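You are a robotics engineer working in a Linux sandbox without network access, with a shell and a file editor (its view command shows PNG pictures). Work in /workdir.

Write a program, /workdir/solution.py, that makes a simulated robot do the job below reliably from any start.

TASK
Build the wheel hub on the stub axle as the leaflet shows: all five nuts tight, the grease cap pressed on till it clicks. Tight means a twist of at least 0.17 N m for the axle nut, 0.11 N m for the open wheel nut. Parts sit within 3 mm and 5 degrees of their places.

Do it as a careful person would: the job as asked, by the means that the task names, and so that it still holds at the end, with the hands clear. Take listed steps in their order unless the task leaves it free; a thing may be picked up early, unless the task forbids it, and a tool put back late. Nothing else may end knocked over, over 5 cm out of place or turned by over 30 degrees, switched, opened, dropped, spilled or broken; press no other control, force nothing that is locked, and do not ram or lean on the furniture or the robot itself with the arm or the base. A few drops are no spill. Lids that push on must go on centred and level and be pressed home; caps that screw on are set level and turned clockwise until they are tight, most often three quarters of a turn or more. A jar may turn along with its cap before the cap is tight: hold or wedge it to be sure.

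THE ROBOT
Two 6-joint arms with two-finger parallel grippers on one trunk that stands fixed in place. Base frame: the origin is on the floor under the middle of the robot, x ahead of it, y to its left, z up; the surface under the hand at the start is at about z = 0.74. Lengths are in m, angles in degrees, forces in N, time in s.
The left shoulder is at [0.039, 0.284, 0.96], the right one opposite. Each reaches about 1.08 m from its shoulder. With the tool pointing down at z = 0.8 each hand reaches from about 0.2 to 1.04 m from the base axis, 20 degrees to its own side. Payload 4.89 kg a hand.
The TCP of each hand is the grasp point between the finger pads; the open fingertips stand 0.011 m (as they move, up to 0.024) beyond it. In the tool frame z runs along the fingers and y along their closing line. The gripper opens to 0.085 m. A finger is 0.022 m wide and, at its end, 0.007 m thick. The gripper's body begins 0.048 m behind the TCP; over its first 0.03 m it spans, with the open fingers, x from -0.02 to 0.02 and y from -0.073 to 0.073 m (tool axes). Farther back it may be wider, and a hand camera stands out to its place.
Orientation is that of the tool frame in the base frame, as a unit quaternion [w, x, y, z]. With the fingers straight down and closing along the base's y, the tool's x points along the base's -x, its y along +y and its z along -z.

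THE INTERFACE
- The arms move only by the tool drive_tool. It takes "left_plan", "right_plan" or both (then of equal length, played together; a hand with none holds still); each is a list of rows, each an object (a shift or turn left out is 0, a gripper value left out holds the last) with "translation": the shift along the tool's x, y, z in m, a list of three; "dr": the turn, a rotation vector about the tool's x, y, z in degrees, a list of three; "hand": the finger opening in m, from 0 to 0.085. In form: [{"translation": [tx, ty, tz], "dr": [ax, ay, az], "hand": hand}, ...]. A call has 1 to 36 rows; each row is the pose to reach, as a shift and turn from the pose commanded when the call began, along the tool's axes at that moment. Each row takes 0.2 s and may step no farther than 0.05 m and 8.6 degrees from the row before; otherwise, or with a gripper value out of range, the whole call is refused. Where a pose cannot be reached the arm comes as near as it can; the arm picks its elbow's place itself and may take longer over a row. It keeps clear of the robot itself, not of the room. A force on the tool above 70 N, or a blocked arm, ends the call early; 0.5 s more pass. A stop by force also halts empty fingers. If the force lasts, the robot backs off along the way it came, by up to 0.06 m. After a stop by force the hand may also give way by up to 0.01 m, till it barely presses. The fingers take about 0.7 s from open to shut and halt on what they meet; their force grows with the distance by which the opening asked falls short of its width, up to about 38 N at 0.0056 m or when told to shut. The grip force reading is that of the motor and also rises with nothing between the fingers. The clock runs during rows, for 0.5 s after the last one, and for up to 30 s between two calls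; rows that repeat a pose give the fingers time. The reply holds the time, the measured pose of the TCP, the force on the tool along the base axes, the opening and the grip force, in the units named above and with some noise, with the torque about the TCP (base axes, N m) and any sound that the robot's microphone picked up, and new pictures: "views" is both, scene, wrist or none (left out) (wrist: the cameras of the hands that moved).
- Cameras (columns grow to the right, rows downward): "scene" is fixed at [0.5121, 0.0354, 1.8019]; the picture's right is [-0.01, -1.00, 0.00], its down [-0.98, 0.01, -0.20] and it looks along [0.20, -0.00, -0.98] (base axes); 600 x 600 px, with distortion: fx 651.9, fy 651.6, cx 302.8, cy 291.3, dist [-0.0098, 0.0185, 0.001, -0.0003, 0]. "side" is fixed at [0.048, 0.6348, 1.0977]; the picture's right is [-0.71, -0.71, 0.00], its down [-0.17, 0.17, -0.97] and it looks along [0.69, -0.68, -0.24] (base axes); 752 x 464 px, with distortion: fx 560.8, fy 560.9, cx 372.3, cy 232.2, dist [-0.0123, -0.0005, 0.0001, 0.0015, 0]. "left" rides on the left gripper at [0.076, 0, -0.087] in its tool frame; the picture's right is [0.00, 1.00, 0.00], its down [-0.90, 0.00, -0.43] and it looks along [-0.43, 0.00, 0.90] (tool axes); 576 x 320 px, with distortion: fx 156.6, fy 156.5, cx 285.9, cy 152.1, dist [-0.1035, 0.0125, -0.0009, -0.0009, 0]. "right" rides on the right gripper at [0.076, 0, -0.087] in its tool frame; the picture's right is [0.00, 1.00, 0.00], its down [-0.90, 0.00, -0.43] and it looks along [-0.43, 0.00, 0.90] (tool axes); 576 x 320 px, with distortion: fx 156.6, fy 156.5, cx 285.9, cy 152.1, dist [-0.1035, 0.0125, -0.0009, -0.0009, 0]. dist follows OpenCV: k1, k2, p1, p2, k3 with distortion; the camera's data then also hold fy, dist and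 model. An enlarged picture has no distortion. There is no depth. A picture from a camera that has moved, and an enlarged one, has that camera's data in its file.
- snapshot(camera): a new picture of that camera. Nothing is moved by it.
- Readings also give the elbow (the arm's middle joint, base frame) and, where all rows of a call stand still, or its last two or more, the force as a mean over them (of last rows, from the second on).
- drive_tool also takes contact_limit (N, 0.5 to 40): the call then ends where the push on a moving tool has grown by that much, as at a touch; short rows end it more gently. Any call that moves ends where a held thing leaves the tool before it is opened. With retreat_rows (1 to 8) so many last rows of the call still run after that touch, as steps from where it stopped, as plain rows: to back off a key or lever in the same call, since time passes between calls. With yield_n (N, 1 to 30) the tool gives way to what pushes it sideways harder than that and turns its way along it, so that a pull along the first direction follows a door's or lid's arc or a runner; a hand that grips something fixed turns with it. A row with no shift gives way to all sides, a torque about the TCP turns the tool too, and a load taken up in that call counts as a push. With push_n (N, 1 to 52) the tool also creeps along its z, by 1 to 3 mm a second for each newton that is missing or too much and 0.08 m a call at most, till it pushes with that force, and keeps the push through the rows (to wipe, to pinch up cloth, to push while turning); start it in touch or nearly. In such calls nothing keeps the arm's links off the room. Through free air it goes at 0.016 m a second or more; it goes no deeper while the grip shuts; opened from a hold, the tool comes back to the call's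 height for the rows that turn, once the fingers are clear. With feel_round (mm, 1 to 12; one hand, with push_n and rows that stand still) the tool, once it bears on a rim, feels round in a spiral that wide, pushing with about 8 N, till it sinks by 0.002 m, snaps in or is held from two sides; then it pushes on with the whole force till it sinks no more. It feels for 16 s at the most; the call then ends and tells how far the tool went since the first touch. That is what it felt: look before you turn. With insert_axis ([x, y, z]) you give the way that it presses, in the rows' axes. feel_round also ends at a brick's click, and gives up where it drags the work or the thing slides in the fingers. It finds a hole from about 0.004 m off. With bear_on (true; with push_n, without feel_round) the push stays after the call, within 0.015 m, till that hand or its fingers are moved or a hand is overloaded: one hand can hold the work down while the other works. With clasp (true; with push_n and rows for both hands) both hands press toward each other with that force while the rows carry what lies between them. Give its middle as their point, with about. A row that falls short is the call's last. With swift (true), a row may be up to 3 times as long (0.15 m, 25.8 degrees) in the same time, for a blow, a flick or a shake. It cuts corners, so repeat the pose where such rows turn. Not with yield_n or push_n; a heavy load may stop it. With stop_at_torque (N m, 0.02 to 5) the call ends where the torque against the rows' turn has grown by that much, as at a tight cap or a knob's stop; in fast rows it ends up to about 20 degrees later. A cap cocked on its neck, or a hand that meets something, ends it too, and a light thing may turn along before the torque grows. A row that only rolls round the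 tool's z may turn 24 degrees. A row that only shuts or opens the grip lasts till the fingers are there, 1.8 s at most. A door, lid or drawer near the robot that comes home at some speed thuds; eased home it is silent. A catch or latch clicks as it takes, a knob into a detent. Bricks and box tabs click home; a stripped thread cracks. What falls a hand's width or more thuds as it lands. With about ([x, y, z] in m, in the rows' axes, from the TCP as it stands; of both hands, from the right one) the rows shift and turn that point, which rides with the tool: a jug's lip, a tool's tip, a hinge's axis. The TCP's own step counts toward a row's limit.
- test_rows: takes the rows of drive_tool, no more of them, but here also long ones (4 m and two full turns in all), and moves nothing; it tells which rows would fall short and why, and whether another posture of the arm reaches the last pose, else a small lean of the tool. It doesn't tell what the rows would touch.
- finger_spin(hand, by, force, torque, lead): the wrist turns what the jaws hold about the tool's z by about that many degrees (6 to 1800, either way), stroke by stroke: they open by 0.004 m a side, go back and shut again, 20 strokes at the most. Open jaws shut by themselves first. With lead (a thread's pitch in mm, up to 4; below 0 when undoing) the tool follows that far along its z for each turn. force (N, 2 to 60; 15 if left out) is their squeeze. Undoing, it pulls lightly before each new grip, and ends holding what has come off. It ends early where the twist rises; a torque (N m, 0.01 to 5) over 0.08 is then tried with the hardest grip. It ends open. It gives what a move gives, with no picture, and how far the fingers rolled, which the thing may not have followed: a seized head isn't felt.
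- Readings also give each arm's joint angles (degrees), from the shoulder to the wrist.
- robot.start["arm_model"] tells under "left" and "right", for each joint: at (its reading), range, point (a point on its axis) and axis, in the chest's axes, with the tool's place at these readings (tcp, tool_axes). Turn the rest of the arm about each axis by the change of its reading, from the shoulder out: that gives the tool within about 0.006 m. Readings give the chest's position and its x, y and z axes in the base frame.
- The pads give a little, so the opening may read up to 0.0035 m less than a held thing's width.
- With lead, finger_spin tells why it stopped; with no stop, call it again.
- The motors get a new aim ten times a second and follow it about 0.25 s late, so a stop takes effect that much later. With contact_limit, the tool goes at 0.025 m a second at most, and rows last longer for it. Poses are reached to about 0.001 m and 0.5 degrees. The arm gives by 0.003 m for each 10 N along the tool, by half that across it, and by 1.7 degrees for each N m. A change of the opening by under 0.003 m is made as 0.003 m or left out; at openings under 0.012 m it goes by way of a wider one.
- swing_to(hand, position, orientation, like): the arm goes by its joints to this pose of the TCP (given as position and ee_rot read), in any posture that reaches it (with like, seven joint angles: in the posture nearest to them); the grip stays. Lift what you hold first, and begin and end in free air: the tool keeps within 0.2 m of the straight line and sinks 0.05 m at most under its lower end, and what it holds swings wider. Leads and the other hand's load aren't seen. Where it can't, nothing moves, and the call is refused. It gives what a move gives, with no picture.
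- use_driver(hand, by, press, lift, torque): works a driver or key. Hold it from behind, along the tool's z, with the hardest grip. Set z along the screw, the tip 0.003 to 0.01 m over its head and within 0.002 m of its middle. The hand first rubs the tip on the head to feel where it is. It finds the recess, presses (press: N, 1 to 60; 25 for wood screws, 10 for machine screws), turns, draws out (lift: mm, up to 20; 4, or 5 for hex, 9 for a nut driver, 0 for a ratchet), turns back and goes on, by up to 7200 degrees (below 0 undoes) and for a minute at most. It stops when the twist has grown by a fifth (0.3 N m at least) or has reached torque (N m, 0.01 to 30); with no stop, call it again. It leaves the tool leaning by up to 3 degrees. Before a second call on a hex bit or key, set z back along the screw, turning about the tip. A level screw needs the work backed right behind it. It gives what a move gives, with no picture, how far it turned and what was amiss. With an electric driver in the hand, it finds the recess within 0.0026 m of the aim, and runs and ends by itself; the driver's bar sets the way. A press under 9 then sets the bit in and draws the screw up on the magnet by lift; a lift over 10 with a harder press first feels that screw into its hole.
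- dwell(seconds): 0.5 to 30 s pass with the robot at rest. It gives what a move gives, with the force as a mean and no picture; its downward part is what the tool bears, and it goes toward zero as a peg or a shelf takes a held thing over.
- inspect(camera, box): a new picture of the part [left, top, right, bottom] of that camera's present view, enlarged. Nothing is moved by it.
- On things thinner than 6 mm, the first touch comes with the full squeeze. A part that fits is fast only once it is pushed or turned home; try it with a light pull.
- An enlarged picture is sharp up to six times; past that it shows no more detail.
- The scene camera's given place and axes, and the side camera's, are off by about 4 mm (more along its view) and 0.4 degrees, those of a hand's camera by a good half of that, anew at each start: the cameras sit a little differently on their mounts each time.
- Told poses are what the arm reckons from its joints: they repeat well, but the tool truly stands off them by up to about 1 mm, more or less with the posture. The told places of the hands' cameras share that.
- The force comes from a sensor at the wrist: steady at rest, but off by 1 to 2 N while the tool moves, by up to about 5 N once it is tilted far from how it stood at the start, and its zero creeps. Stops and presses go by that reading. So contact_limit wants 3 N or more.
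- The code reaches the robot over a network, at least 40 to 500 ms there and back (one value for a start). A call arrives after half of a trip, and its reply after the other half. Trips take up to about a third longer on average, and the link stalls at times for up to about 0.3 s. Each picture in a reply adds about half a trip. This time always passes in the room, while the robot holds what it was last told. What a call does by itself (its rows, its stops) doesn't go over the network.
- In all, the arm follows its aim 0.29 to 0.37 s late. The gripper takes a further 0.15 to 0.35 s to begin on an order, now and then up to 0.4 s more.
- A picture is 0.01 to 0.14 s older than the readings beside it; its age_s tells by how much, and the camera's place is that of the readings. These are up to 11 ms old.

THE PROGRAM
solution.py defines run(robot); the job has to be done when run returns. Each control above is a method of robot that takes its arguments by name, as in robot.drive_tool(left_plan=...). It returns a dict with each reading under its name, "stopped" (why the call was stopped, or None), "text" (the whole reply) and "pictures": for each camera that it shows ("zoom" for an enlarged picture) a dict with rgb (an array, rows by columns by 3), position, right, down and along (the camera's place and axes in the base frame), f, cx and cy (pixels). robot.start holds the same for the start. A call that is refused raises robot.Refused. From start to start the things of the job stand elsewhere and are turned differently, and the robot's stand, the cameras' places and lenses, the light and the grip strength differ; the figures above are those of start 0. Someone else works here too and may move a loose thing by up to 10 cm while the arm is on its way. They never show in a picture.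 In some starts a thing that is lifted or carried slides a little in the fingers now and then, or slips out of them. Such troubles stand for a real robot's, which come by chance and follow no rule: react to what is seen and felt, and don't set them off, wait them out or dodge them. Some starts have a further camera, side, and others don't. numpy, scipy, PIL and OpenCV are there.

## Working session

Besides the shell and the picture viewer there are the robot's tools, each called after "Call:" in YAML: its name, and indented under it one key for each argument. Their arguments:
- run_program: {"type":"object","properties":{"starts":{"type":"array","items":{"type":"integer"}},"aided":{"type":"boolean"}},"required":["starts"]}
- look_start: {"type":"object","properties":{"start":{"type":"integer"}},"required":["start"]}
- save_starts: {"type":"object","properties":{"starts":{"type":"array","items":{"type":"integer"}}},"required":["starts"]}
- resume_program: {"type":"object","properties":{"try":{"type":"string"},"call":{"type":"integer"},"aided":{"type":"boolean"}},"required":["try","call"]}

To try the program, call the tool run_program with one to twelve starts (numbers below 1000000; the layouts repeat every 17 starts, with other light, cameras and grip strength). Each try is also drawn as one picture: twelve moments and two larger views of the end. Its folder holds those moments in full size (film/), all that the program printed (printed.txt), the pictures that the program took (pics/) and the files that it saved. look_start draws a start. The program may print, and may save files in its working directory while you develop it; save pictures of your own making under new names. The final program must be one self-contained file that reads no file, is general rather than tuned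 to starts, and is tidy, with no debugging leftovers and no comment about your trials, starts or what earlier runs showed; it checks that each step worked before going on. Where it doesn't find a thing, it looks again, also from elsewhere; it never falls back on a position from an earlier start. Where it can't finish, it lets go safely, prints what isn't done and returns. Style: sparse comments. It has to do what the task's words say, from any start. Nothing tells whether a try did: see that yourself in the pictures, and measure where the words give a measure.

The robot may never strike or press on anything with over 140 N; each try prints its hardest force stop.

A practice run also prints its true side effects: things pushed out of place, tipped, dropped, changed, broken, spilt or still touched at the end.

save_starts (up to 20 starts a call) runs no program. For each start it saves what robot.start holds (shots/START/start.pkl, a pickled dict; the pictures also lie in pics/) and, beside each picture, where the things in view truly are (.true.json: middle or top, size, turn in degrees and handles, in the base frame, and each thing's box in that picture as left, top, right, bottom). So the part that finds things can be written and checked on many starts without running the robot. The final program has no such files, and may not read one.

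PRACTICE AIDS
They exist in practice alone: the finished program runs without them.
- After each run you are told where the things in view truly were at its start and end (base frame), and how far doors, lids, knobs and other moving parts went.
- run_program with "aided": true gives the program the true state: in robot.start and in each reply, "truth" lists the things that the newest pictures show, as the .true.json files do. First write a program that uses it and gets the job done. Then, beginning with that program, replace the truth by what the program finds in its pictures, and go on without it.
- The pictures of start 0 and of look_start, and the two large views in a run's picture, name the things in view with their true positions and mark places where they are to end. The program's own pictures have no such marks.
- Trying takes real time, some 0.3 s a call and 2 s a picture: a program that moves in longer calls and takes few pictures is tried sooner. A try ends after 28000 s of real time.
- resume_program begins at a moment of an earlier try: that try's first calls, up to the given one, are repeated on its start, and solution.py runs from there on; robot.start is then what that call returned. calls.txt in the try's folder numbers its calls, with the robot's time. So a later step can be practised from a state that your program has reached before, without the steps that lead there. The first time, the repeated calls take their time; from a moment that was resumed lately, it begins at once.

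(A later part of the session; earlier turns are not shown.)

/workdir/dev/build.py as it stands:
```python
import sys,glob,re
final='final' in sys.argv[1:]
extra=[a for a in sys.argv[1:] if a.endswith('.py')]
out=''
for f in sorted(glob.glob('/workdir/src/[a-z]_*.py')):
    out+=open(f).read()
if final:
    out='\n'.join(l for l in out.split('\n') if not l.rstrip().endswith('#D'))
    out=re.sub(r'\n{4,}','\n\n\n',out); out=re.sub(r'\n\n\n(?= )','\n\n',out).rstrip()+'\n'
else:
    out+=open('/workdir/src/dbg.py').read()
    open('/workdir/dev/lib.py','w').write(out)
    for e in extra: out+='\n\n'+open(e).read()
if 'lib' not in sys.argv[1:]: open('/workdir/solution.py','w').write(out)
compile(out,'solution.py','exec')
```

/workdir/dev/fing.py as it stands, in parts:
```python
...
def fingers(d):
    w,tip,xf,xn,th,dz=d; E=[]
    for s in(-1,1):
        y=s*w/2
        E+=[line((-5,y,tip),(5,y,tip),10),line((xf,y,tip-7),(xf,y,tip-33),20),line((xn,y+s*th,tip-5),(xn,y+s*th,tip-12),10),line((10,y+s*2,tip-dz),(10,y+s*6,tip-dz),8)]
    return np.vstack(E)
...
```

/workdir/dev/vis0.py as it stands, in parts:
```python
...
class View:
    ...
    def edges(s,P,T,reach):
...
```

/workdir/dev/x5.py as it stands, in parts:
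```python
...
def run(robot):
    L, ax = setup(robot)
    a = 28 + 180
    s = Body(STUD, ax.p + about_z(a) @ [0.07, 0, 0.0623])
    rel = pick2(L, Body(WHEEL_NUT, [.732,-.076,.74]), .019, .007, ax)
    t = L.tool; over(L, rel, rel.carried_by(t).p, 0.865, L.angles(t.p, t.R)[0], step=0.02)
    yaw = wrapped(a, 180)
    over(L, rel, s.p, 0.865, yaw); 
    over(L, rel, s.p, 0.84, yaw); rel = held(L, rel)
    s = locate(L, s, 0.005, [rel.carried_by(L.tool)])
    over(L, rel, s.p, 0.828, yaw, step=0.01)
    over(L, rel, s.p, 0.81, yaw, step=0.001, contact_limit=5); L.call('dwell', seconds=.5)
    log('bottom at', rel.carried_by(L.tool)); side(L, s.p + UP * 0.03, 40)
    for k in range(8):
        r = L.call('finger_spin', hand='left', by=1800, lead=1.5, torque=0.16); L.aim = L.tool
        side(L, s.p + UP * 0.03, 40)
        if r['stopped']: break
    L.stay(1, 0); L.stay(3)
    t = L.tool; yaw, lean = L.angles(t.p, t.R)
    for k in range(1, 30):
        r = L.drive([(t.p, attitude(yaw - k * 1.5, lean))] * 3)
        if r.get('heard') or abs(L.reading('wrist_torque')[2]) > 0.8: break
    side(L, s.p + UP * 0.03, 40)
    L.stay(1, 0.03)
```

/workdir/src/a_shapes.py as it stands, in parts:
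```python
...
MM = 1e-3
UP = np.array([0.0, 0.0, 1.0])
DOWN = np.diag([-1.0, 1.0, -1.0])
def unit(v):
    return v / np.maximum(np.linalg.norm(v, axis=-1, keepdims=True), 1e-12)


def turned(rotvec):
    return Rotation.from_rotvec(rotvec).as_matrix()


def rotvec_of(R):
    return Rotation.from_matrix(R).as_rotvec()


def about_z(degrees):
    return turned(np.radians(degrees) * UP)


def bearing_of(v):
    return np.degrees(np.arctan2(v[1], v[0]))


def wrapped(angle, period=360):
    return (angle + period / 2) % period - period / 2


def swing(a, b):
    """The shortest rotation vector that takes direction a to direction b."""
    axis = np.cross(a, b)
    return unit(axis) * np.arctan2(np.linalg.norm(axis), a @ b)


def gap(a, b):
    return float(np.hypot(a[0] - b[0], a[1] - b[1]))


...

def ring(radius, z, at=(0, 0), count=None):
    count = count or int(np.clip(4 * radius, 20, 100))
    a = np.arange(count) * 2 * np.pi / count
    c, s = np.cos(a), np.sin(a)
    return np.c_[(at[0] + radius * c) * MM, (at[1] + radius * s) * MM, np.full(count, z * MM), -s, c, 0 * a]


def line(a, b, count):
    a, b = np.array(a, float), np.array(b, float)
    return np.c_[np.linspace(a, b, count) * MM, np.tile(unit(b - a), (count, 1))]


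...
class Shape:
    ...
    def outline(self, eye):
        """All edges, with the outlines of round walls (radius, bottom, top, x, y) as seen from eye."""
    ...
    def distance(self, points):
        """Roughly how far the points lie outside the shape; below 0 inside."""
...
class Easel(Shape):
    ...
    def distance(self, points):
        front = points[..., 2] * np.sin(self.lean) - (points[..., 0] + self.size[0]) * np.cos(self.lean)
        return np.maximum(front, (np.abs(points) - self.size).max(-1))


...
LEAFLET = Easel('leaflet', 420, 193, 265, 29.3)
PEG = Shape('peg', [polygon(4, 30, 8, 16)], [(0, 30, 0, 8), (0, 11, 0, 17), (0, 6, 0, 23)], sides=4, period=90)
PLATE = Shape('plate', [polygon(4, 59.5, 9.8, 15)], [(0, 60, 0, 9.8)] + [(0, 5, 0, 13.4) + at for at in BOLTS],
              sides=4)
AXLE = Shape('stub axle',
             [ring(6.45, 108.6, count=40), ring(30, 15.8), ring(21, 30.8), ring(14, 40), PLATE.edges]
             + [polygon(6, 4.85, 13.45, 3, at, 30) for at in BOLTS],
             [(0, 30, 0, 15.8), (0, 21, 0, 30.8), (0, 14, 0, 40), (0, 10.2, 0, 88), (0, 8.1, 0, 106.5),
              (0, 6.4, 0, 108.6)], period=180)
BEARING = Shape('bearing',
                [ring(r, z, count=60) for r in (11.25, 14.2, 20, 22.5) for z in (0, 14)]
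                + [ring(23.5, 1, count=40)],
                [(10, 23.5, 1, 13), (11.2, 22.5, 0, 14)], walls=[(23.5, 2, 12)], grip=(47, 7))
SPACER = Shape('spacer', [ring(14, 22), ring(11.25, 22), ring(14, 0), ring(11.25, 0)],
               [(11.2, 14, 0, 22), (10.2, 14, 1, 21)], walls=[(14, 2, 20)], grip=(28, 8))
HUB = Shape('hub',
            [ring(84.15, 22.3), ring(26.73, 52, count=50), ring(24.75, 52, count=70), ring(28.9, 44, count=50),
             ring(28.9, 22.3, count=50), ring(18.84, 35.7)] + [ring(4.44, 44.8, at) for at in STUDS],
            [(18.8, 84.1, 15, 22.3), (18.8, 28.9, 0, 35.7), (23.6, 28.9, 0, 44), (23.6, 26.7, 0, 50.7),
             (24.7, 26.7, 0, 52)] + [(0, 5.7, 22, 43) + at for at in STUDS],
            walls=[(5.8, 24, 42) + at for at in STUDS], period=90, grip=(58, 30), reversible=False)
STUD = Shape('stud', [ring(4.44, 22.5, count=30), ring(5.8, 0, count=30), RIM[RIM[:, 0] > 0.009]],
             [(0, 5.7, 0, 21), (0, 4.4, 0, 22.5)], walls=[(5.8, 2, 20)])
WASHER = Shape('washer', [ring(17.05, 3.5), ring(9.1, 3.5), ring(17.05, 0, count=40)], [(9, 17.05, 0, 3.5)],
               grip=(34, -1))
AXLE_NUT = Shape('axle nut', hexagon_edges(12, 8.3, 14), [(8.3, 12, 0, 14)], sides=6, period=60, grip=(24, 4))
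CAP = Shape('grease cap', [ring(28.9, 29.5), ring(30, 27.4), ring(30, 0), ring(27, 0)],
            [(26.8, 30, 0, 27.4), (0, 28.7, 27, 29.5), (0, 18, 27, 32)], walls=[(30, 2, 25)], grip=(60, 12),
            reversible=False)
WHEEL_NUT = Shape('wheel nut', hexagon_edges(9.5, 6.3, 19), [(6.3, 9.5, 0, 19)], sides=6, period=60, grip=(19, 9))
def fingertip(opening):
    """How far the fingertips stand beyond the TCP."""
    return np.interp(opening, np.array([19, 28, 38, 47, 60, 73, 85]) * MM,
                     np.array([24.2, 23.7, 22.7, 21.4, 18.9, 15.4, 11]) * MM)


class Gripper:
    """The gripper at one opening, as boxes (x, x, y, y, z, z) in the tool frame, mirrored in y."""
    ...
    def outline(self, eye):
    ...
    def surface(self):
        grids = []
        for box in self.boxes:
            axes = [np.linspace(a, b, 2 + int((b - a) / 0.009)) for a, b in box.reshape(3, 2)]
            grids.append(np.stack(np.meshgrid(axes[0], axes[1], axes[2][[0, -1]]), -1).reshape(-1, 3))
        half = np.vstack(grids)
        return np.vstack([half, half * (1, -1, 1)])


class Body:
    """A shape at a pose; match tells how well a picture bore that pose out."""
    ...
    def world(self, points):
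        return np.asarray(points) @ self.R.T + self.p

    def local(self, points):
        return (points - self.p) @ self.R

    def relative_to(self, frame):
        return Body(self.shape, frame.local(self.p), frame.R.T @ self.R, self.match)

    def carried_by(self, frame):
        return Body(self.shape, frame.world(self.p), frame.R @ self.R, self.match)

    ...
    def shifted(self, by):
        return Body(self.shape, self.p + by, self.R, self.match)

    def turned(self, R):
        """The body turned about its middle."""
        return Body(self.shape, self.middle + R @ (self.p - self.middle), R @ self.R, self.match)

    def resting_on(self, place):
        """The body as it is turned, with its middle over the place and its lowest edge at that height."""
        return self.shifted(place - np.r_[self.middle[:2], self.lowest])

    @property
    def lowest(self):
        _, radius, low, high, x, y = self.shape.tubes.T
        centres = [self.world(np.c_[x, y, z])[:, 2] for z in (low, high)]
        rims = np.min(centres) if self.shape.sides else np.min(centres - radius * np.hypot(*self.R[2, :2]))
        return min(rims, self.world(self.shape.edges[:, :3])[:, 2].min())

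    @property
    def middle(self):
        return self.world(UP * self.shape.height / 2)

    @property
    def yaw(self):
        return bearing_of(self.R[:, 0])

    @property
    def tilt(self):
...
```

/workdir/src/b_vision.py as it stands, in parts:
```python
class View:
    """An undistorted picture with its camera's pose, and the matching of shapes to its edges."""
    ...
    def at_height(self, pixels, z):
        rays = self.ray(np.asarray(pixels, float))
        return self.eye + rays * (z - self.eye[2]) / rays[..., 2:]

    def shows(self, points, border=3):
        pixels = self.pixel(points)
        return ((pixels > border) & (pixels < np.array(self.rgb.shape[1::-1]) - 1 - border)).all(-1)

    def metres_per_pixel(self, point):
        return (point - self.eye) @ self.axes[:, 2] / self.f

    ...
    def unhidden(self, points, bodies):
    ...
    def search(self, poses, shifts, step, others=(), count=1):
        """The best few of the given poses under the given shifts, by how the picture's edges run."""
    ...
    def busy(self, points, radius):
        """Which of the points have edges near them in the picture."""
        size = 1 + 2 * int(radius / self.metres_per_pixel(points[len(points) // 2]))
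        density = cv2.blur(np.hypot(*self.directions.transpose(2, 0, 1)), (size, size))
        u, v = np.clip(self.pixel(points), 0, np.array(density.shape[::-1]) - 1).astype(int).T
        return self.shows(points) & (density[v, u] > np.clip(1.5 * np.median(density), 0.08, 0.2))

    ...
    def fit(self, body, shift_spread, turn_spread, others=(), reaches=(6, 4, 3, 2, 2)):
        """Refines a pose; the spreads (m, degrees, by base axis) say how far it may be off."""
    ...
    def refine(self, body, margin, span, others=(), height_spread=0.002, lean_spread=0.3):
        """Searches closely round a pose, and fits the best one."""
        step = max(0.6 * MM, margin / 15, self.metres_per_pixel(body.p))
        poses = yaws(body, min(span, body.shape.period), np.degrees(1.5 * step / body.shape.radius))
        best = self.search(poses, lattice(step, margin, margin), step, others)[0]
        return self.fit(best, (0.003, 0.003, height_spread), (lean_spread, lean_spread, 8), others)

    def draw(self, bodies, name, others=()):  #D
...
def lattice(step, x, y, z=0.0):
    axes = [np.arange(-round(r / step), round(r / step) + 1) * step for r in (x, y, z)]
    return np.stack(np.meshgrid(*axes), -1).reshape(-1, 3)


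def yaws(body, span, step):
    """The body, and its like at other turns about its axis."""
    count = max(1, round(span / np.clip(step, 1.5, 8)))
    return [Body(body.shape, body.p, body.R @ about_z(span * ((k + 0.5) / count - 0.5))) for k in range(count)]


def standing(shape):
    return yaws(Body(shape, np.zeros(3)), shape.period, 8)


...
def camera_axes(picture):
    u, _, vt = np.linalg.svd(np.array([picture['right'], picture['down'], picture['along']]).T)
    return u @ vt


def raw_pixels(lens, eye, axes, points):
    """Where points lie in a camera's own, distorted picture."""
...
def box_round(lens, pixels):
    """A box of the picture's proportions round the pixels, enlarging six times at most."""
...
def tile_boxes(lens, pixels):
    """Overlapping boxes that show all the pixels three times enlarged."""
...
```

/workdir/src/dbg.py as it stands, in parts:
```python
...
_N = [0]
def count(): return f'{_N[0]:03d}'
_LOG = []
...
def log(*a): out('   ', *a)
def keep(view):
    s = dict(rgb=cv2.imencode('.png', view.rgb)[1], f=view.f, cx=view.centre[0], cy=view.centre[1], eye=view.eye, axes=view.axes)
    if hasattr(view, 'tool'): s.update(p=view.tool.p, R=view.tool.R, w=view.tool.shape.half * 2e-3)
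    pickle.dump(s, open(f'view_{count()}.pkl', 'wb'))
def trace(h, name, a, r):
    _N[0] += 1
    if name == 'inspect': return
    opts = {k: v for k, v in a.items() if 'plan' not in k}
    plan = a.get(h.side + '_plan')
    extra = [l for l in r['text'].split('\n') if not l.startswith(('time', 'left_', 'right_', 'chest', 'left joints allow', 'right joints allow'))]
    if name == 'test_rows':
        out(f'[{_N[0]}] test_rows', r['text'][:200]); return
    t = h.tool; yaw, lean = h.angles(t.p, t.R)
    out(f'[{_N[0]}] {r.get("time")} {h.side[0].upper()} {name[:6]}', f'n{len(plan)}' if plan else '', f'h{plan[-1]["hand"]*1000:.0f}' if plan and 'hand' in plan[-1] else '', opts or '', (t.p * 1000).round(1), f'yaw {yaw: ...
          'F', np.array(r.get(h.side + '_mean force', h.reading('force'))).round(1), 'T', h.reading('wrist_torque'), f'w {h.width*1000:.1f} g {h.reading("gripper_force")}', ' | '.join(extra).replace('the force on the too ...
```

```bash
cd /workdir && cp -r src src_old2 && python3 - <<'E'
import re
a=open('src/a_shapes.py').read()
a=a.replace('''            grids.append(np.stack(np.meshgrid(axes[0], axes[1], axes[2][[0, -1]]), -1).reshape(-1, 3))
''','''            grid = np.stack(np.meshgrid(*axes), -1).reshape(-1, 3)
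            grids.append(grid[((grid == box[::2]) | (grid == box[1::2])).any(1)])
''').replace("axes = [np.linspace(a, b, 2 + int((b - a) / 0.009)) for a, b in box.reshape(3, 2)]",
"spacing = 0.008 if box[4] > -0.05 else 0.014\n            axes = [np.linspace(a, b, 2 + int((b - a) / spacing)) for a, b in box.reshape(3, 2)]")
a=a.replace('''def ring(radius''','''def ring(radius''')
a=a.replace('''def gap(a, b):
    return float(np.hypot(a[0] - b[0], a[1] - b[1]))
''','''def angle_between(a, b):
    return np.degrees(np.arccos(np.clip(a @ b, -1, 1)))


def gap(a, b):
    return float(np.hypot(a[0] - b[0], a[1] - b[1]))
''')
a=a.replace('''    @property
    def tilt(self):
        return np.degrees(np.arccos(np.clip(self.R[2, 2], -1, 1)))
''','''    @property
    def axis(self):
        """The direction that has to point up."""
        return self.R[:, 2] * (-1 if self.shape.reversible and self.R[2, 2] < 0 else 1)

    @property
    def tilt(self):
        return angle_between(self.axis, UP)
''')
open('src/a_shapes.py','w').write(a)
E
cat > src/c_hand.py <<'E'


CAMERA_AT = np.array([0.0757, 0.0, -0.0867])
CAMERA_AXES = camera_axes({'right': (0, 1, 0), 'down': (-0.9023, 0, -0.431), 'along': (-0.431, 0, 0.9023)})
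OPEN = 0.085
PLAY = 0.013
HULL = np.vstack([Gripper(OPEN).surface(), Gripper(0).surface()])


class Setback(Exception):
    """Something went wrong that a fresh look and another try may mend."""


def attitude(yaw, lean=(0, 0, 0)):
    """The tool pointing down, turned by yaw and then leaned by a rotation vector."""
    return turned(lean) @ about_z(yaw) @ DOWN


class Hand:
    """One arm with its gripper and camera; load is the held part, in the tool's frame."""

    def __init__(self, robot, readings, side):
        self.robot, self.readings, self.side = robot, readings, side
        self.lens = robot.start['pictures'].get(side) or robot.snapshot(camera=side)['pictures'][side]
        self.sign = 1 if side == 'left' else -1
        self.base = np.array([0.06, 0.42 * self.sign, 0.96])
        self.rest = np.array([0.32, 0.55 * self.sign, 1.0])
        self.mount = Body(None, CAMERA_AT, CAMERA_AXES)
        self.aim, self.load, self.sounds = self.tool, None, []

    def call(self, name, **arguments):
        try:
            reply = getattr(self.robot, name)(**arguments)
        except self.robot.Refused as refusal:
            raise Setback(f'{name} was refused: {refusal}') from refusal
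        self.readings.update(reply)
        self.sounds.append(str(reply.get('heard')))
        trace(self, name, arguments, reply)  #D
        return reply

    def reading(self, name):
        return np.array(self.readings[f'{self.side}_{name}'])

    @property
    def width(self):
        return float(self.reading('grip_width'))

    @property
    def tool(self):
        R = Rotation.from_quat(np.roll(self.reading('ee_rot'), -1)).as_matrix()
        return Body(Gripper(self.width), self.reading('position'), R)

    @property
    def held(self):
        return self.load.carried_by(self.tool)

    @property
    def hull(self):
        return HULL if self.load is None else np.vstack([HULL, self.load.world(self.load.shape.edges[:, :3])])

    def heading(self, p):
        """The yaw at which the wrist is in the middle of its range, with the hand at p."""
        reach = max(gap(p, self.base), 0.15)
        return bearing_of(p - self.base) + np.degrees(np.arcsin(0.127 / reach)) * self.sign

    def wrist(self, p, R):
        """Where the three wrist joints are for a pose; None if the arm can't take it with ease."""
        last = p - 0.242 * R[:, 2]
        ahead, aside, _ = about_z(self.heading(last)).T
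        link = unit(np.cross(R[:, 2], aside))
        first = last - 0.1 * link
        stretch = np.hypot((first - self.base) @ ahead, first[2] - self.base[2])
        roll = max(angle_between(-link, R[:, 0]), abs(self.angles(p, R)[0] - self.heading(p)))
        if stretch < 0.8 and roll < 165:
            return np.array([last, first, first + 0.127 * self.sign * aside])

    def angles(self, p, R):
        lean = swing(-UP, R[:, 2])
        yaw = bearing_of((turned(-lean) @ R @ DOWN)[:, 0])
        return self.heading(p) + wrapped(yaw - self.heading(p)), lean

    def effort(self, pose):
        """How unwelcome a pose is, in degrees of lean."""
        (yaw, lean), now = self.angles(pose.p, pose.R), self.angles(self.aim.p, self.aim.R)[0]
        return np.degrees(np.linalg.norm(lean)) + 0.03 * abs(yaw - self.heading(pose.p)) + 0.02 * abs(yaw - now)

    def holding(self, place, yaw):
        """The tool's pose at that yaw in which the load stands upright on the place."""
        R = attitude(yaw)
        R = turned(swing(self.load.carried_by(Body(None, np.zeros(3), R)).axis, UP)) @ R
        load = self.load.carried_by(Body(None, np.zeros(3), R))
        return Body(Gripper(self.width + PLAY), load.resting_on(place).p - load.p, R)

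    def rows(self, p, R, step):
        tool = self.aim
        (yaw0, lean0), (yaw1, lean1) = self.angles(tool.p, tool.R), self.angles(p, R)
        turn = abs(yaw1 - yaw0) + np.degrees(np.linalg.norm(lean1 - lean0))
        count = max(1, int(np.ceil(max(np.linalg.norm(p - tool.p) / step, turn / 8))))
        return [(tool.p + s * (p - tool.p), attitude(yaw0 + s * (yaw1 - yaw0), lean0 + s * (lean1 - lean0)))
                for s in np.arange(1, count + 1) / count]

    def plan(self, poses, opening=None):
        grip = {} if opening is None else {'hand': float(np.clip(opening, 0, OPEN))}
        return {f'{self.side}_plan': [
            {'translation': self.aim.local(p).tolist(), 'dr': np.degrees(rotvec_of(self.aim.R.T @ R)).tolist(), **grip}
            for p, R in poses]}

    def drive(self, poses, opening=None, **options):
        """Plays the poses, and keeps track of the commanded pose, from which the next rows count."""
        reply = self.call('drive_tool', **self.plan(poses, opening), **options)
        (p, R), tool = poses[-1], self.tool
        shift, turn = tool.p - p, rotvec_of(tool.R @ R.T)
        if reply['stopped'] or np.linalg.norm(shift) > 2 * MM or np.linalg.norm(turn) > np.radians(1):
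            self.aim = tool
        else:
            self.aim = Body(None, p + shift / 4, turned(turn / 4) @ R)
        if self.load and self.width < self.load.shape.width / 2:
            name, self.load = self.load.shape.name, None
            raise Setback(f'the {name} slipped out of the fingers')
        return reply

    def move(self, p, R=None, step=0.04, opening=None, **options):
        """Goes straight to a pose; tells whether it got there without a stop."""
        p, R = np.array(p, float), self.aim.R if R is None else R
        poses = self.rows(p, R, step)
        for _ in range(len(poses) // 30):
            if self.drive(poses[:30], opening, **options)['stopped']:
                return False
            poses = self.rows(p, R, step)
        return not self.drive((poses + poses[-1:])[:36], opening, **options)['stopped']

    def stay(self, rows, opening=None, **options):
        reply = self.call('drive_tool', **self.plan([(self.aim.p, self.aim.R)] * rows, opening), **options)
        if 'push_n' in options or reply['stopped']:
            self.aim = self.tool
        return reply

    def shut(self):
        self.stay(1, 0)
        self.stay(1)

    def release(self):
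        self.load = None
        self.stay(1, max(self.width + PLAY, 0.03))

    def view(self, points=None, box=None):
        """An enlarged picture of the points from the hand's camera."""
        tool = self.tool
        box = box or box_round(self.lens, self.pixels(points))
        picture = self.call('inspect', camera=self.side, box=box)['pictures']['zoom']
        tool.R = camera_axes(picture) @ CAMERA_AXES.T
        camera = self.mount.carried_by(tool)
        view = View(picture, camera.p, camera.R, [tool])
        view.tool = tool
        keep(view)  #D
        return view

    def pixels(self, points):
        camera = self.mount.carried_by(self.tool)
        return raw_pixels(self.lens, camera.p, camera.R, points)

    def view_of(self, body, margin, rise=0.0):
        rim = ring((body.shape.radius + margin) / MM, 0, count=12)[:, :3]
        return self.view(body.world(np.vstack([rim - UP * margin / 2,
                                               rim + UP * (body.shape.height + margin / 2 + rise)])))

    def calibrate(self):
        """Finds how the camera sits on the hand from the open fingers in its picture."""
        tool = self.tool
        view = self.view(tool.world(tool.shape.outline(None)[:, :3] * (1, 1.3, 1)))
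        tool, view.blockers = view.tool, []
        seen = view.search([tool], lattice(1.5 * MM, 0.009, 0.009, 0.012) @ view.axes.T, 1.5 * MM)[0]
        seen = view.fit(seen, 0.005, 0.3)
        view.draw([seen], f'{count()}_fingers')  #D
        if seen.match > 0.7:
            self.mount = Body(None, view.eye, view.axes).relative_to(seen)
        log('mount', self.side, (self.mount.p - CAMERA_AT) * 1000, np.degrees(rotvec_of(self.mount.R @ CAMERA_AXES.T)), seen.match)  #D
        return seen.match > 0.7

    def look_at_load(self):
        """Measures how the part sits between the fingers."""
        view = self.view_of(self.held, 0.008)
        guess, across = self.load.carried_by(view.tool), view.tool.R[:, 1]
        for reach, leans in ((0.002, [0]), (0.012, range(-24, 25, 6))):
            poses = [pose.turned(turned(np.radians(a) * across)) for a in leans
                     for pose in yaws(guess, min(guess.shape.period, 12), 3)]
            start = view.search(poses, lattice(MM, reach, 0.002, reach) @ view.tool.R.T, MM)[0]
            seen = view.fit(start, 0.003, 4)
            if angle_between(seen.R[:, 2], guess.R[:, 2]) < 2:
                seen = view.fit(seen.turned(turned(swing(seen.R[:, 2], guess.R[:, 2]))), 0.002, (0.1, 0.1, 4))
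            log('load', self.load, '->', seen.relative_to(view.tool))  #D
            view.draw([seen], f'{count()}_load')  #D
            if seen.match > (0.8 if reach < 0.01 else 0.6):
                self.load = seen.relative_to(view.tool)
                return
        raise Setback(f'the {guess.shape.name} sits askew in the fingers')
E
cat > src/d_bench.py <<'E'


TABLE = 0.74
AREA = np.array([0.78, 0.05, TABLE]), (0.36, 0.52)
LEAFLET_AREA = np.array([1.1, 0.1, TABLE]), (0.25, 0.4)
PARTS = {BEARING: 2, SPACER: 1, HUB: 1, WASHER: 1, AXLE_NUT: 1, CAP: 1, WHEEL_NUT: 4, PEG: 1}
SURE, DOUBTFUL = 0.72, 0.45
PLATE_TOP, FLANGE_TOP, PEG_SHOULDER = 9.8 * MM, 22.3 * MM, 17 * MM


def studs_of(hub):
    return [Body(STUD, hub.world(about_z(a) @ [0.07, 0, FLANGE_TOP]), hub.R @ about_z(a)) for a in range(0, 360, 90)]


def clearance(points, bodies, enough=0.02):
    least = enough
    for body in bodies:
        near = np.linalg.norm(points - body.middle, axis=1) < body.shape.radius + body.shape.height / 2 + enough
        if near.any():
            least = min(least, body.distance(points[near]).min() - (0.01 if body.shape is LEAFLET else 0))
    return least


class Bench:
    """What is known to stand on the table."""

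    def __init__(self):
        self.level = TABLE
        self.axle = self.leaflet = self.extent = None
        self.loose, self.fitted, self.phantoms = [], [], []

    @property
    def hub(self):
        return next((b for b in self.fitted if b.shape is HUB), None)

    @property
    def fixtures(self):
        plate = self.axle and Body(PLATE, self.axle.p, self.axle.R)
        return [b for b in (self.axle, plate, self.leaflet) if b] + self.fitted

    def around(self, part=None):
        return [b for b in self.fixtures + self.loose if b is not part]

    def left_over(self, shape):
        return PARTS[shape] - sum(b.shape is shape for b in self.fitted)

    def ground(self, points):
        """The points, put on the table, the axle's plate or the fitted hub's flange."""
        z = np.full(len(points), self.level)
        if self.axle:
            flat = self.axle.local(points)[:, :2]
            z[np.abs(flat).max(1) < 0.06] += PLATE_TOP
            if self.hub:
                z[np.hypot(*flat.T) < HUB.radius] = self.hub.p[2] + FLANGE_TOP
        return np.c_[points[:, :2], z]

    def scan(self, view, poses, places, step, count):
        """Fits to the likeliest few of the poses, tried at all the places."""
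        if not len(places):
            return []
        middle = view.at_height(np.array(view.rgb.shape[1::-1]) / 2, self.level)
        peaks = view.search([b.shifted(middle) for b in poses], places - middle, step, count=count)
        others = [b for b in self.fixtures if b.shape is not poses[0].shape]
        return [view.refine(b, 1.2 * step, 90 if b.shape is HUB else 12, others, 0.004)
                for b in peaks if b.match > 0.15]

    def find_large(self, view, shape, span, area=AREA):
        step = 0.004 if shape.radius < 0.1 else 0.008
        places = lattice(step, *area[1]) + area[0]
        found = self.scan(view, yaws(Body(shape, np.zeros(3)), span, np.degrees(step / shape.radius)),
                          places[view.shows(places, -150)], step, 4)
        best = max(found, key=lambda b: b.match, default=None)
        log('large', best, [round(b.match, 2) for b in found])  #D
        return best if best and best.match > 0.65 else None

    def spot(self, view, poses):
        """What a picture shows of the given poses of small things, anywhere on the bench."""
        step = 0.002
        places = lattice(step, *AREA[1]) + AREA[0]
        places = self.ground(places[view.shows(places, 10)])
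        places = places[view.busy(places, 0.02) | view.busy(places, 0.033)] if len(places) else places
        places = places[view.unhidden(places + 0.002 * UP, [self.leaflet] if self.leaflet else [])]
        found = []
        for group in filter(None, poses):
            room = min(group[0].shape.radius, 0.02 if group[0].tilt < 45 else 0.007) + 0.024
            found += self.scan(view, group, places[np.hypot(*(places - self.axle.p)[:, :2].T) > room], step, 6)
        return [b for b in found if b.match > DOUBTFUL and view.shows(b.world(b.shape.edges[:, :3])).mean() > 0.9]

    def take_stock(self, candidates):
        """Keeps the best candidates, as many of each kind as there are, and none that overlap."""
        self.loose = []
        for body in sorted(candidates, key=lambda b: -b.match - 4 * b.shape.radius):
            rivals = [b for b in self.loose + self.fitted if {b.shape, body.shape} != {PEG, WASHER}]
            rivals += [stud for b in rivals if b.shape is HUB for stud in studs_of(b)]
            rivals += [b for b in self.phantoms if b.shape is body.shape and body.match < SURE]
            apart = all(gap(b.middle, body.middle) > 0.7 * max(min(b.shape.radius, 0.04), body.shape.radius) + 0.006
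                        for b in rivals)
            if apart and sum(b.shape is body.shape for b in self.loose) < self.left_over(body.shape):
                place = self.ground(body.middle[None])[0]
                peg = next((b for b in candidates if b.shape is PEG and gap(b.p, place) < 0.015), None)
                self.loose.append(body.resting_on(peg.p + UP * PEG_SHOULDER if peg and body.shape is WASHER else place))
        log('stock', *[f'{b.shape.name}({b.middle[0]*1000:.0f},{b.middle[1]*1000:.0f},{b.lowest*1000:.0f}{" T" if b.tilt > 20 else ""} {b.match:.2f})' for b in self.loose])  #D

    def unfound(self):
        return [shape for shape in PARTS if shape is not PEG
                and sum(b.shape is shape and b.match > SURE for b in self.loose) < self.left_over(shape)]

    def room(self, hand, pose, part=None):
        """How well the hand clears everything but the part on its way down to a pose; below 0 if it can't go."""
        joints = hand.wrist(pose.p, pose.R)
        if joints is None or hand.wrist(pose.p + (self.level + 0.17 - pose.p[2]) * UP, pose.R) is None:
            return -1.0
        surface = pose.shape.surface()
        points, others = pose.world(surface), self.around(part)
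        swept = np.vstack([points + UP * h for h in (0, 0.02, 0.04, 0.06)])
        return min(clearance(swept, others), clearance(points, [part] if part else []) + 0.01,
                   clearance(joints, others, 0.08) - 0.06, joints[:, 2].min() - self.level - 0.06,
                   points[surface[:, 2] < -0.02, 2].min() - self.level)

    def roomiest(self, hand, poses, part=None):
        """The pose that best combines ease and room, with its cost; None if there is no room at all."""
        best, least = None, np.inf
        for effort, pose in sorted(((hand.effort(pose), pose) for pose in poses), key=lambda pair: pair[0]):
            if effort > least:
                break
            room = self.room(hand, pose, part)
            cost = effort + 2.5 * max(0, 12 - room / MM)
            if room > 2 * MM and cost < least:
                best, least = pose, cost
                best.room = room  #D
        return best, least

    def grip(self, hand, part, skews):
        """The best pose in which to take a part, with the fingers skewed about their closing line."""
        shape, poses = part.shape, []
        for skew in np.radians(skews):
            height = shape.grip_height if skew == 0 or shape is HUB else min(shape.grip_height, 3 * MM)
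            pad = np.r_[part.middle[:2], part.lowest + height + 0.01 * np.cos(skew) + 0.0112 * abs(np.sin(skew))]
            for yaw in part.yaw + np.arange(30, 390, 60) if shape.sides else np.arange(0, 360, 10):
                R = attitude(yaw) @ turned((0, skew, 0))
                poses.append(Body(Gripper(shape.width + PLAY), pad - R[:, 2] * (fingertip(shape.width) - 0.01), R))
        return self.roomiest(hand, poses, part)

    def free_places(self, shape, near, hand):
        """Places for a part that the given hand reaches squarely, the roomy and near ones first."""
        low, high = self.extent
        places = lattice(0.015, *(high - low) / 2) + np.r_[(low + high) / 2, self.level]
        reach, off_axle = (np.hypot(*(places - p)[:, :2].T) for p in (hand.base, self.axle.p))
        places = places[(reach < 0.86) & (off_axle > 0.15 + shape.radius / 2)]
        room = np.min([b.distance(places + UP * MM) - (0.03 if b.shape is LEAFLET else 0)
                       for b in self.around() if b.p[2] < self.level + 0.01], 0) - shape.radius
        cost = np.hypot(*(places - near)[:, :2].T) + 10 * np.maximum(0, 0.04 - room)
        return [places[k] for k in np.argsort(cost) if room[k] > 0.012]
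E
cat > src/e_job.py <<'E'


TRAVEL_HEIGHT = 0.125
SQUARE, SLIGHT, ANY_SKEW = [0], range(-20, 21, 10), range(-50, 51, 10)
ATTEMPTS = 7


class Handler:
    """Finds the parts and brings them to the left hand."""

    def __init__(self, robot):
        readings = dict(robot.start)
        self.left, self.right = (Hand(robot, readings, side) for side in ('left', 'right'))
        self.scene = robot.start['pictures'].get('scene') or robot.snapshot(camera='scene')['pictures']['scene']
        self.scene_error = np.zeros(3)
        self.bench = Bench()

    def travel(self, hand, p, R, opening=None):
        """Up, across over everything on the table, and gently down."""
        if p is not hand.rest:
            self.park(self.right if hand is self.left else self.left)
        hull, level = hand.hull, self.bench.level + TRAVEL_HEIGHT
        start, end = (q + UP * max(0, level - q[2] - (hull @ T[2]).min()) for q, T in ((hand.aim.p, hand.aim.R), (p, R)))
        if gap(start, end) < 0.003 and np.linalg.norm(rotvec_of(R.T @ hand.aim.R)) < 0.05:
            start = end = p + UP * max(0, hand.aim.p[2] - p[2])
        if start[2] > hand.aim.p[2] + MM and not hand.move(start, step=0.015):
            raise Setback('the hand was stopped on its way up')
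        for q, T in self.route(hand, end, R):
            if not hand.move(q, T, opening=opening):
                raise Setback('the hand was stopped on its way across')
        if end[2] > p[2] + MM and not hand.move(p, R, 0.005, contact_limit=8):
            raise Setback('the hand met something on its way down')

    def route(self, hand, p, R):
        """The straight way, or one that bends toward the robot to pass the leaflet."""
        rows, hull = hand.rows(p, R, 0.03), hand.hull[::5]
        tent = 1 - np.abs(np.linspace(-1, 1, len(rows) + 1)[1:])
        for bend in (0, 0.04, 0.08, 0.12, 0.16):
            swept = np.vstack([q - (bend * s, 0, 0) + hull @ T.T for s, (q, T) in zip(tent, rows)])
            if not self.bench.leaflet or clearance(swept, [self.bench.leaflet]) > 0.005:
                q, T = rows[(len(rows) - 1) // 2]
                return [(q - (bend, 0, 0), T), (p, R)] if bend else [(p, R)]
        return [(p, R)]

    def park(self, hand):
        if gap(hand.aim.p, hand.rest) > 0.02:
            self.travel(hand, hand.rest, attitude(0), OPEN)

    def scene_views(self):
        """The whole bench from the scene camera, then its enlarged parts."""
        self.park(self.left)
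        self.park(self.right)
        eye, axes = np.array(self.scene['position']), camera_axes(self.scene)
        pixels = raw_pixels(self.scene, eye, axes, lattice(0.025, *AREA[1]) + AREA[0])
        boxes = [[0, 0, *self.scene['rgb'].shape[1::-1]]] + tile_boxes(self.scene, pixels)
        pictures = (self.left.call('inspect', camera='scene', box=box)['pictures']['zoom'] for box in boxes)
        return [View(p, np.array(p['position']) - self.scene_error, camera_axes(p)) for p in pictures]

    def prepare(self):
        bench = self.bench
        for hand in (self.left, self.right):
            if not hand.calibrate():
                raise Setback(f'the {hand.side} camera does not show the fingers well')
        views = self.scene_views()
        keep(views[0])  #D
        axle = bench.find_large(views[0], AXLE, 90)
        bench.leaflet = bench.find_large(views[0], LEAFLET, 70, LEAFLET_AREA)
        if not axle:
            raise Setback('the stub axle is not to be seen')
        seen = axle
        for height, margin in ((0.19, 0.03), (0.17, 0.004)):
            self.travel(self.left, seen.p + UP * height, attitude(self.left.heading(seen.p)), OPEN)
            view = self.left.view_of(seen, margin)
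            seen = view.refine(seen, margin, 10, height_spread=0.004, lean_spread=0.1)
            log('axle', seen); view.draw([seen], f'{count()}_axle')  #D
            if seen.match < 0.6:
                raise Setback('the stub axle is not where the scene camera shows it')
        error = (axle.p - seen.p) * (1, 1, 0)
        for view in views:
            view.eye = view.eye - error
        self.scene_error += error
        bench.axle, bench.level = Body(AXLE, seen.p, about_z(seen.yaw)), seen.p[2]
        bench.leaflet = bench.leaflet and bench.leaflet.shifted(-error)
        self.survey(views)
        places = np.array([b.p[:2] for b in bench.loose + [bench.axle] if b.match > SURE or b is bench.axle])
        bench.extent = places.min(0), places.max(0)

    def survey(self, views=None):
        bench = self.bench
        whole, *tiles = views or self.scene_views()
        for k, view in enumerate([whole] + tiles): keep(view, f's{k}')  #D
        hub = bench.find_large(whole, HUB, 90) if bench.left_over(HUB) else None
        found = [hub] if hub else []
        poses = [standing(shape) for shape in PARTS if shape is not HUB and bench.left_over(shape)]
        found += [b for view in tiles for b in bench.spot(view, poses)]
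        bench.take_stock(found)

    def look_at(self, hand, part):
        """Measures a loose part with the hand's camera."""
        bench, margin = self.bench, 0.014
        view, others = hand.view_of(part, margin), bench.fixtures
        ground = part.resting_on(bench.ground(part.middle[None])[0])
        guesses = [ground, ground.shifted(UP * PEG_SHOULDER)] if part.shape is WASHER else [ground]
        seen = max((view.refine(b, margin, 90, others) for b in guesses), key=lambda b: b.match)
        log('look', part, '->', seen); view.draw([seen], f'{count()}_{part.shape.name}', others)  #D
        bench.loose.remove(part)
        if seen.match < 0.65:
            bench.phantoms.append(part)
            raise Setback(f'the {part.shape.name} is not where it was seen')
        bench.loose.append(seen)
        return seen

    def pick(self, hand, part, skews):
        """Takes a loose part after a close look; tells whether there was room to."""
        shape, grip = part.shape, self.bench.grip(hand, part, skews)[0]
        for _ in range(3):
            if grip is None:
                return False
            log('grip', grip, f'room {grip.room*1000:.1f}')  #D
            rise = UP * (part.lowest + shape.height + 0.035 + fingertip(shape.width) - grip.p[2])
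            self.travel(hand, grip.p + rise, grip.R, shape.width + PLAY)
            part = self.look_at(hand, part)
            grip = self.bench.grip(hand, part, skews)[0]
            if grip and np.linalg.norm(rotvec_of(grip.R.T @ hand.aim.R)) < np.radians(25):
                break
        else:
            return False
        hand.move(grip.p + rise, grip.R, 0.01)
        if not hand.move(grip.p, grip.R, 0.005, contact_limit=8) and hand.tool.p[2] > grip.p[2] + 0.003:
            raise Setback(f'something is in the way at the {shape.name}')
        hand.shut()
        if not -0.0035 < hand.width - shape.width < 0.002:
            raise Setback(f'the fingers did not close squarely on the {shape.name}')
        self.bench.loose.remove(part)
        hand.load = part.shifted(-hand.tool.R[:, 1] * hand.tool.local(part.middle)[1]).relative_to(hand.tool)
        return True

    def set_down(self, hand):
        """Stands the load on a free place where the left hand can take it squarely."""
        bench, shape = self.bench, hand.load.shape
        poses = ((place, bench.roomiest(hand, [hand.holding(place, yaw) for yaw in range(0, 360, 20)])[0])
                 for place in bench.free_places(shape, hand.tool.p, self.left)[:150])
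        place, pose = next((pair for pair in poses if pair[1]), (None, None))
        if pose is None:
            raise Setback(f'there is no free place for the {shape.name}')
        self.travel(hand, pose.p + UP * 0.035, pose.R)
        hand.move(pose.p - UP * 0.006, pose.R, 0.004, contact_limit=5)
        if hand.tool.p[2] > pose.p[2] + 0.012:
            raise Setback(f'something is in the way under the {shape.name}')
        held = hand.held
        hand.release()
        bench.loose.append(Body(shape, np.r_[held.middle[:2], bench.level], about_z(held.yaw), 1.0))

    def shift(self, part):
        """Moves a part, with either hand, to where the left one can take it squarely."""
        hand = min((self.left, self.right), key=lambda h: self.bench.grip(h, part, ANY_SKEW)[1])
        if not self.pick(hand, part, ANY_SKEW):
            raise Setback(f'neither hand gets at the {part.shape.name}')
        self.set_down(hand)

    def fetch(self, shape):
        """Ends with a part of that shape in the left hand."""
        bench, skews = self.bench, SLIGHT if shape is WASHER else SQUARE
        for _ in range(4):
            parts = [b for b in bench.loose if b.shape is shape]
            if not parts:
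                break
            costs = [bench.grip(self.left, b, skews)[1] for b in parts]
            cost, part = min(zip(costs, parts),
                             key=lambda pair: (pair[1].match < SURE, pair[0], gap(pair[1].p, self.left.base)))
            if cost == np.inf:
                self.shift(part)
            elif self.pick(self.left, part, skews):
                return
        raise Setback(f'no {shape.name} is at hand')

    def let_go(self):
        """Empties the hands, setting down what they carry."""
        for hand in (self.left, self.right):
            if hand.load:
                self.set_down(hand)
            elif hand.width < OPEN - 0.003:
                hand.release()
E
cat > src/f_build.py <<'E'


AXLE_TOP = 108.6 * MM


class Builder(Handler):
    """Puts the parts on in the leaflet's order; heights are those of undersides, over the table."""

    def attempt(self, step, *arguments):
        """Runs a step, and after a setback looks the bench over and runs it again."""
        for count in range(ATTEMPTS):
            try:
                if count:
                    self.let_go()
                    if self.bench.extent:
                        self.survey()
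                return step(*arguments, again=count > 0)
            except Setback as setback:
                log('SETBACK', setback); print('setback:', setback)  #D
                if count == ATTEMPTS - 1:
                    raise

    def start(self, again):
        self.prepare()

    def seat(self, shape, height):
        return Body(shape, self.bench.axle.p + UP * height)

    def on_spindle(self, seat, rise, margin=0.002):
        """The part as the left camera shows it at its seat or up to rise above; None if it isn't there."""
        view, others = self.left.view_of(seat, margin + 0.004, rise), self.bench.fixtures
        step = max(0.8 * MM, view.metres_per_pixel(seat.p))
        shifts = lattice(step, margin, margin, rise / 2 + 0.002) + UP * rise / 2
        poses = yaws(seat, seat.shape.period, np.degrees(1.5 * step / seat.shape.radius))
        seen = view.fit(view.search(poses, shifts, step, others)[0], (0.001, 0.001, 0.003), (2, 2, 8), others)
        log('spindle', seen, f'off {(seen.p - seat.p) * 1000}'); view.draw([seen], f'{count()}_on', others)  #D
        return seen if seen.match > 0.65 and gap(seen.p, seat.p) < margin + 0.002 else None

    def look_at_axle(self, seat):
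        axle = self.bench.axle.p
        self.travel(self.left, axle + UP * 0.165, attitude(self.left.heading(axle)), OPEN)
        return self.on_spindle(seat, axle[2] + AXLE_TOP - seat.p[2])

    def bring_over(self, p, yaw):
        """Carries the load to the spindle at p and measures it there."""
        hand = self.left
        pose = hand.holding(np.r_[p[:2], self.bench.level + TRAVEL_HEIGHT], yaw)
        self.travel(hand, pose.p, pose.R)
        hand.look_at_load()

    def lower(self, tip, yaw, bottom, home):
        """Slides the load over the spindle's tip until it bears, which has to be below home."""
        hand = self.left
        pose = hand.holding(tip + UP * 0.004, yaw)
        hand.move(pose.p + UP * 0.004, pose.R, 0.005, contact_limit=8)
        hand.move(pose.p, pose.R, 0.002, contact_limit=8)
        for _ in range(4):
            hand.move(np.r_[pose.p[:2], hand.tool.p[2] - hand.held.lowest + bottom - 0.004], pose.R, 0.002,
                      contact_limit=6)
            log('lowered', hand.held, 'off', (hand.held.middle - tip)[:2] * 1000, f'lowest {(hand.held.lowest - self.bench.level) * 1000:.1f}')  #D
            if hand.held.lowest < home:
                return
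            hand.stay(3, push_n=10, feel_round=3)
            pose.p = hand.tool.p
        raise Setback(f'the {hand.load.shape.name} jams on its way down')

    def put_on_axle(self, seat, home, stuck):
        """Fetches the part, or takes it anew where it is stuck on the axle, and lowers it."""
        hand, axle = self.left, self.bench.axle.p
        if stuck:
            self.take_off(stuck)
        else:
            self.fetch(seat.shape)
        yaw = hand.heading(axle)
        self.bring_over(axle, yaw)
        self.lower(axle + UP * AXLE_TOP, yaw, seat.p[2], axle[2] + home)

    def take_off(self, part):
        raise Setback(f'the {part.shape.name} is stuck')

    def mount(self, shape, height, home, again):
        seat = self.seat(shape, height)
        seen = self.look_at_axle(seat) if again else None
        for _ in range(3):
            if seen and seen.p[2] < seat.p[2] + 0.002 and seen.tilt < 3:
                self.bench.fitted.append(Body(shape, np.r_[seen.p[:2], seat.p[2]], about_z(seen.yaw)))
                return
            self.put_on_axle(seat, home, seen)
            self.left.release()
            seen = self.look_at_axle(seat)
            if not seen:
                break
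        raise Setback(f'the {shape.name} is not in its seat')

    def clear_round_axle(self, again):
        """Moves away what the hub's flange would cover."""
        bench = self.bench
        for part in list(bench.loose):
            if part.shape not in (HUB, PEG, WASHER) and gap(part.p, bench.axle.p) < 0.122 + part.shape.radius:
                self.shift(part)

    def take_flats(self, nut):
        """Sets the open fingers squarely round a nut on its thread."""
        hand, shape = self.left, nut.shape
        p = nut.middle + UP * (shape.grip_height - shape.height / 2 + fingertip(shape.width))
        now = hand.angles(hand.aim.p, hand.aim.R)[0]
        yaw = now + wrapped(nut.yaw + 30 - now, 60)
        yaw -= 60 * np.sign(yaw - hand.heading(p)) * (abs(yaw - hand.heading(p)) > 150)
        if hand.width < shape.width + PLAY - 0.003:
            hand.stay(1, shape.width + PLAY)
        if not hand.move(p, attitude(yaw), 0.004, contact_limit=8):
            raise Setback(f'the fingers met something round the {shape.name}')

    def twist(self, torque):
        """Turns the gripped nut on by degrees; tells whether it stood that twist."""
        hand = self.left
        rest = np.mean([hand.stay(1)['left_wrist_torque'][2] for _ in range(3)])
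        hand.shut()
        p, (yaw, lean), twists = hand.aim.p, hand.angles(hand.aim.p, hand.aim.R), [0]
        for k in range(1, 20):
            hand.drive([(p, attitude(yaw - k, lean))] * 2)
            twists.append(hand.reading('wrist_torque')[2] - rest)
            if min(twists[-2:]) > torque or twists[-1] > 1.4 * torque:
                break
        else:
            k = None
        log('twists', np.array(twists), 'rest', rest)  #D
        hand.release()
        return k is not None

    def tighten(self, seat, torque):
        """Runs down the nut between the fingers, and returns it once it is seated and tight."""
        hand, shape = self.left, seat.shape
        for _ in range(8):
            hand.load = None
            reply = hand.call('finger_spin', hand='left', by=1800, lead=1.5, torque=0.8 * torque)
            hand.aim = hand.tool
            nut = self.on_spindle(seat, 0.022, 0.004)
            if not nut:
                raise Setback(f'the {shape.name} is no longer on its thread')
            self.take_flats(nut)
            if 'twist' in str(reply['stopped']):
                if nut.p[2] > seat.p[2] + 0.002:
                    raise Setback(f'the {shape.name} binds before its seat')
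                if self.twist(torque):
                    return nut
        raise Setback(f'the {shape.name} does not come tight')

    def fasten_axle_nut(self, again):
        seat = self.seat(AXLE_NUT, 93.5 * MM)
        seen = self.look_at_axle(seat) if again else None
        if seen:
            self.take_flats(seen)
        else:
            self.put_on_axle(seat.shifted(UP * 9 * MM), 105 * MM, None)
        self.bench.fitted.append(self.tighten(seat, 0.3))

    def press_cap(self, again):
        hand, seat = self.left, self.seat(CAP, 84 * MM)
        if not (again and self.look_at_axle(seat)):
            hand.sounds.clear()
            self.put_on_axle(seat, 87.5 * MM, None)
            hand.release()
        top = seat.p + UP * (CAP.height + fingertip(0))
        self.travel(hand, top + UP * 0.012, attitude(hand.heading(top)))
        hand.shut()
        hand.move(top - UP * 0.003, step=0.002, contact_limit=5)
        for force in (15, 25, 35, 45, 52):
            if any('snap' in sound or 'click' in sound for sound in hand.sounds):
                break
            hand.stay(8, push_n=force)
        clicked = any('snap' in sound or 'click' in sound for sound in hand.sounds)
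        seen = self.look_at_axle(seat)
        if not (clicked and seen and seen.p[2] < seat.p[2] + 0.0025):
            raise Setback('the grease cap has not clicked home')
        self.bench.fitted.append(seat)

    def fasten_wheel_nut(self, number, again):
        hand, bench = self.left, self.bench
        stud = studs_of(bench.hub)[number]
        yaw = hand.heading(stud.p) + wrapped(stud.yaw - hand.heading(stud.p), 180)
        seen = None
        if again:
            self.travel(hand, stud.p + UP * 0.085, attitude(yaw), WHEEL_NUT.width + PLAY)
            seen = self.on_spindle(Body(WHEEL_NUT, stud.p), 0.022, 0.006)
        if seen:
            stud.p[:2] = seen.p[:2]
            self.take_flats(seen)
        else:
            self.fetch(WHEEL_NUT)
            self.bring_over(stud.p, yaw)
            view, others = hand.view_of(stud, 0.012), [hand.held] + [b for b in bench.fitted if b.shape is CAP]
            seen = view.refine(stud, 0.01, 0, others, 0.0005, 0.1)
            log('stud', stud, '->', seen); view.draw([seen], f'{count()}_stud', others)  #D
            if seen.match < 0.55:
                raise Setback('the stud is not where it was')
            stud.p[:2] = seen.p[:2]
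            self.lower(stud.p + UP * STUD.height, yaw, stud.p[2] + 0.009, stud.p[2] + 0.015)
        nut = self.tighten(Body(WHEEL_NUT, stud.p), 0.22)
        bench.hub.R = about_z(bearing_of(nut.p - bench.hub.p) - 90 * number)
        bench.fitted.append(nut)


def run(robot):
    builder = Builder(robot)
    steps = [('finding the parts', builder.start),
             ('inner bearing', builder.mount, BEARING, 40 * MM, 70 * MM),
             ('spacer', builder.mount, SPACER, 54 * MM, 70 * MM),
             ('making room for the hub', builder.clear_round_axle),
             ('hub', builder.mount, HUB, 40 * MM, 43 * MM),
             ('outer bearing', builder.mount, BEARING, 76 * MM, 87 * MM),
             ('washer', builder.mount, WASHER, 90 * MM, 100 * MM),
             ('axle nut', builder.fasten_axle_nut),
             ('grease cap', builder.press_cap)]
    steps += [(f'wheel nut {k + 1}', builder.fasten_wheel_nut, number) for k, number in enumerate((0, 2, 1, 3))]
    try:
        while steps:
            log('=====', steps[0][0])  #D
            builder.attempt(*steps[0][1:])
            steps.pop(0)
    except Setback as setback:
        print(f'Not done: {", ".join(step[0] for step in steps)} ({setback}).')
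    try:
        builder.let_go()
        builder.park(builder.left)
        builder.park(builder.right)
    except Setback as setback:
        print(f'The hands are not clear: {setback}.')
E
python3 - <<'E'
s=open('/workdir/src/dbg.py').read()
s=s.replace("def keep(view):","def keep(view, tag=''):").replace("f'view_{count()}.pkl'","f'view_{count()}{tag}.pkl'").replace("f'{_N[0]:03d}'","f'{_N[0]:04d}'")
s=s.replace("cv2.imencode('.png', view.rgb)[1]","cv2.imencode('.png', view.rgb)[1]")
open('/workdir/src/dbg.py','w').write(s)
E
sed -i 's/for count in range(ATTEMPTS)/for tries in range(ATTEMPTS)/; s/if count:/if tries:/; s/again=count > 0/again=tries > 0/; s/if count == ATTEMPTS - 1/if tries == ATTEMPTS - 1/' src/f_build.py
python3 dev/build.py && python3 -c "
import sys; sys.path.insert(0,'dev'); import lib; print(lib.HULL.shape)"
```

```text
(2724, 3)
```

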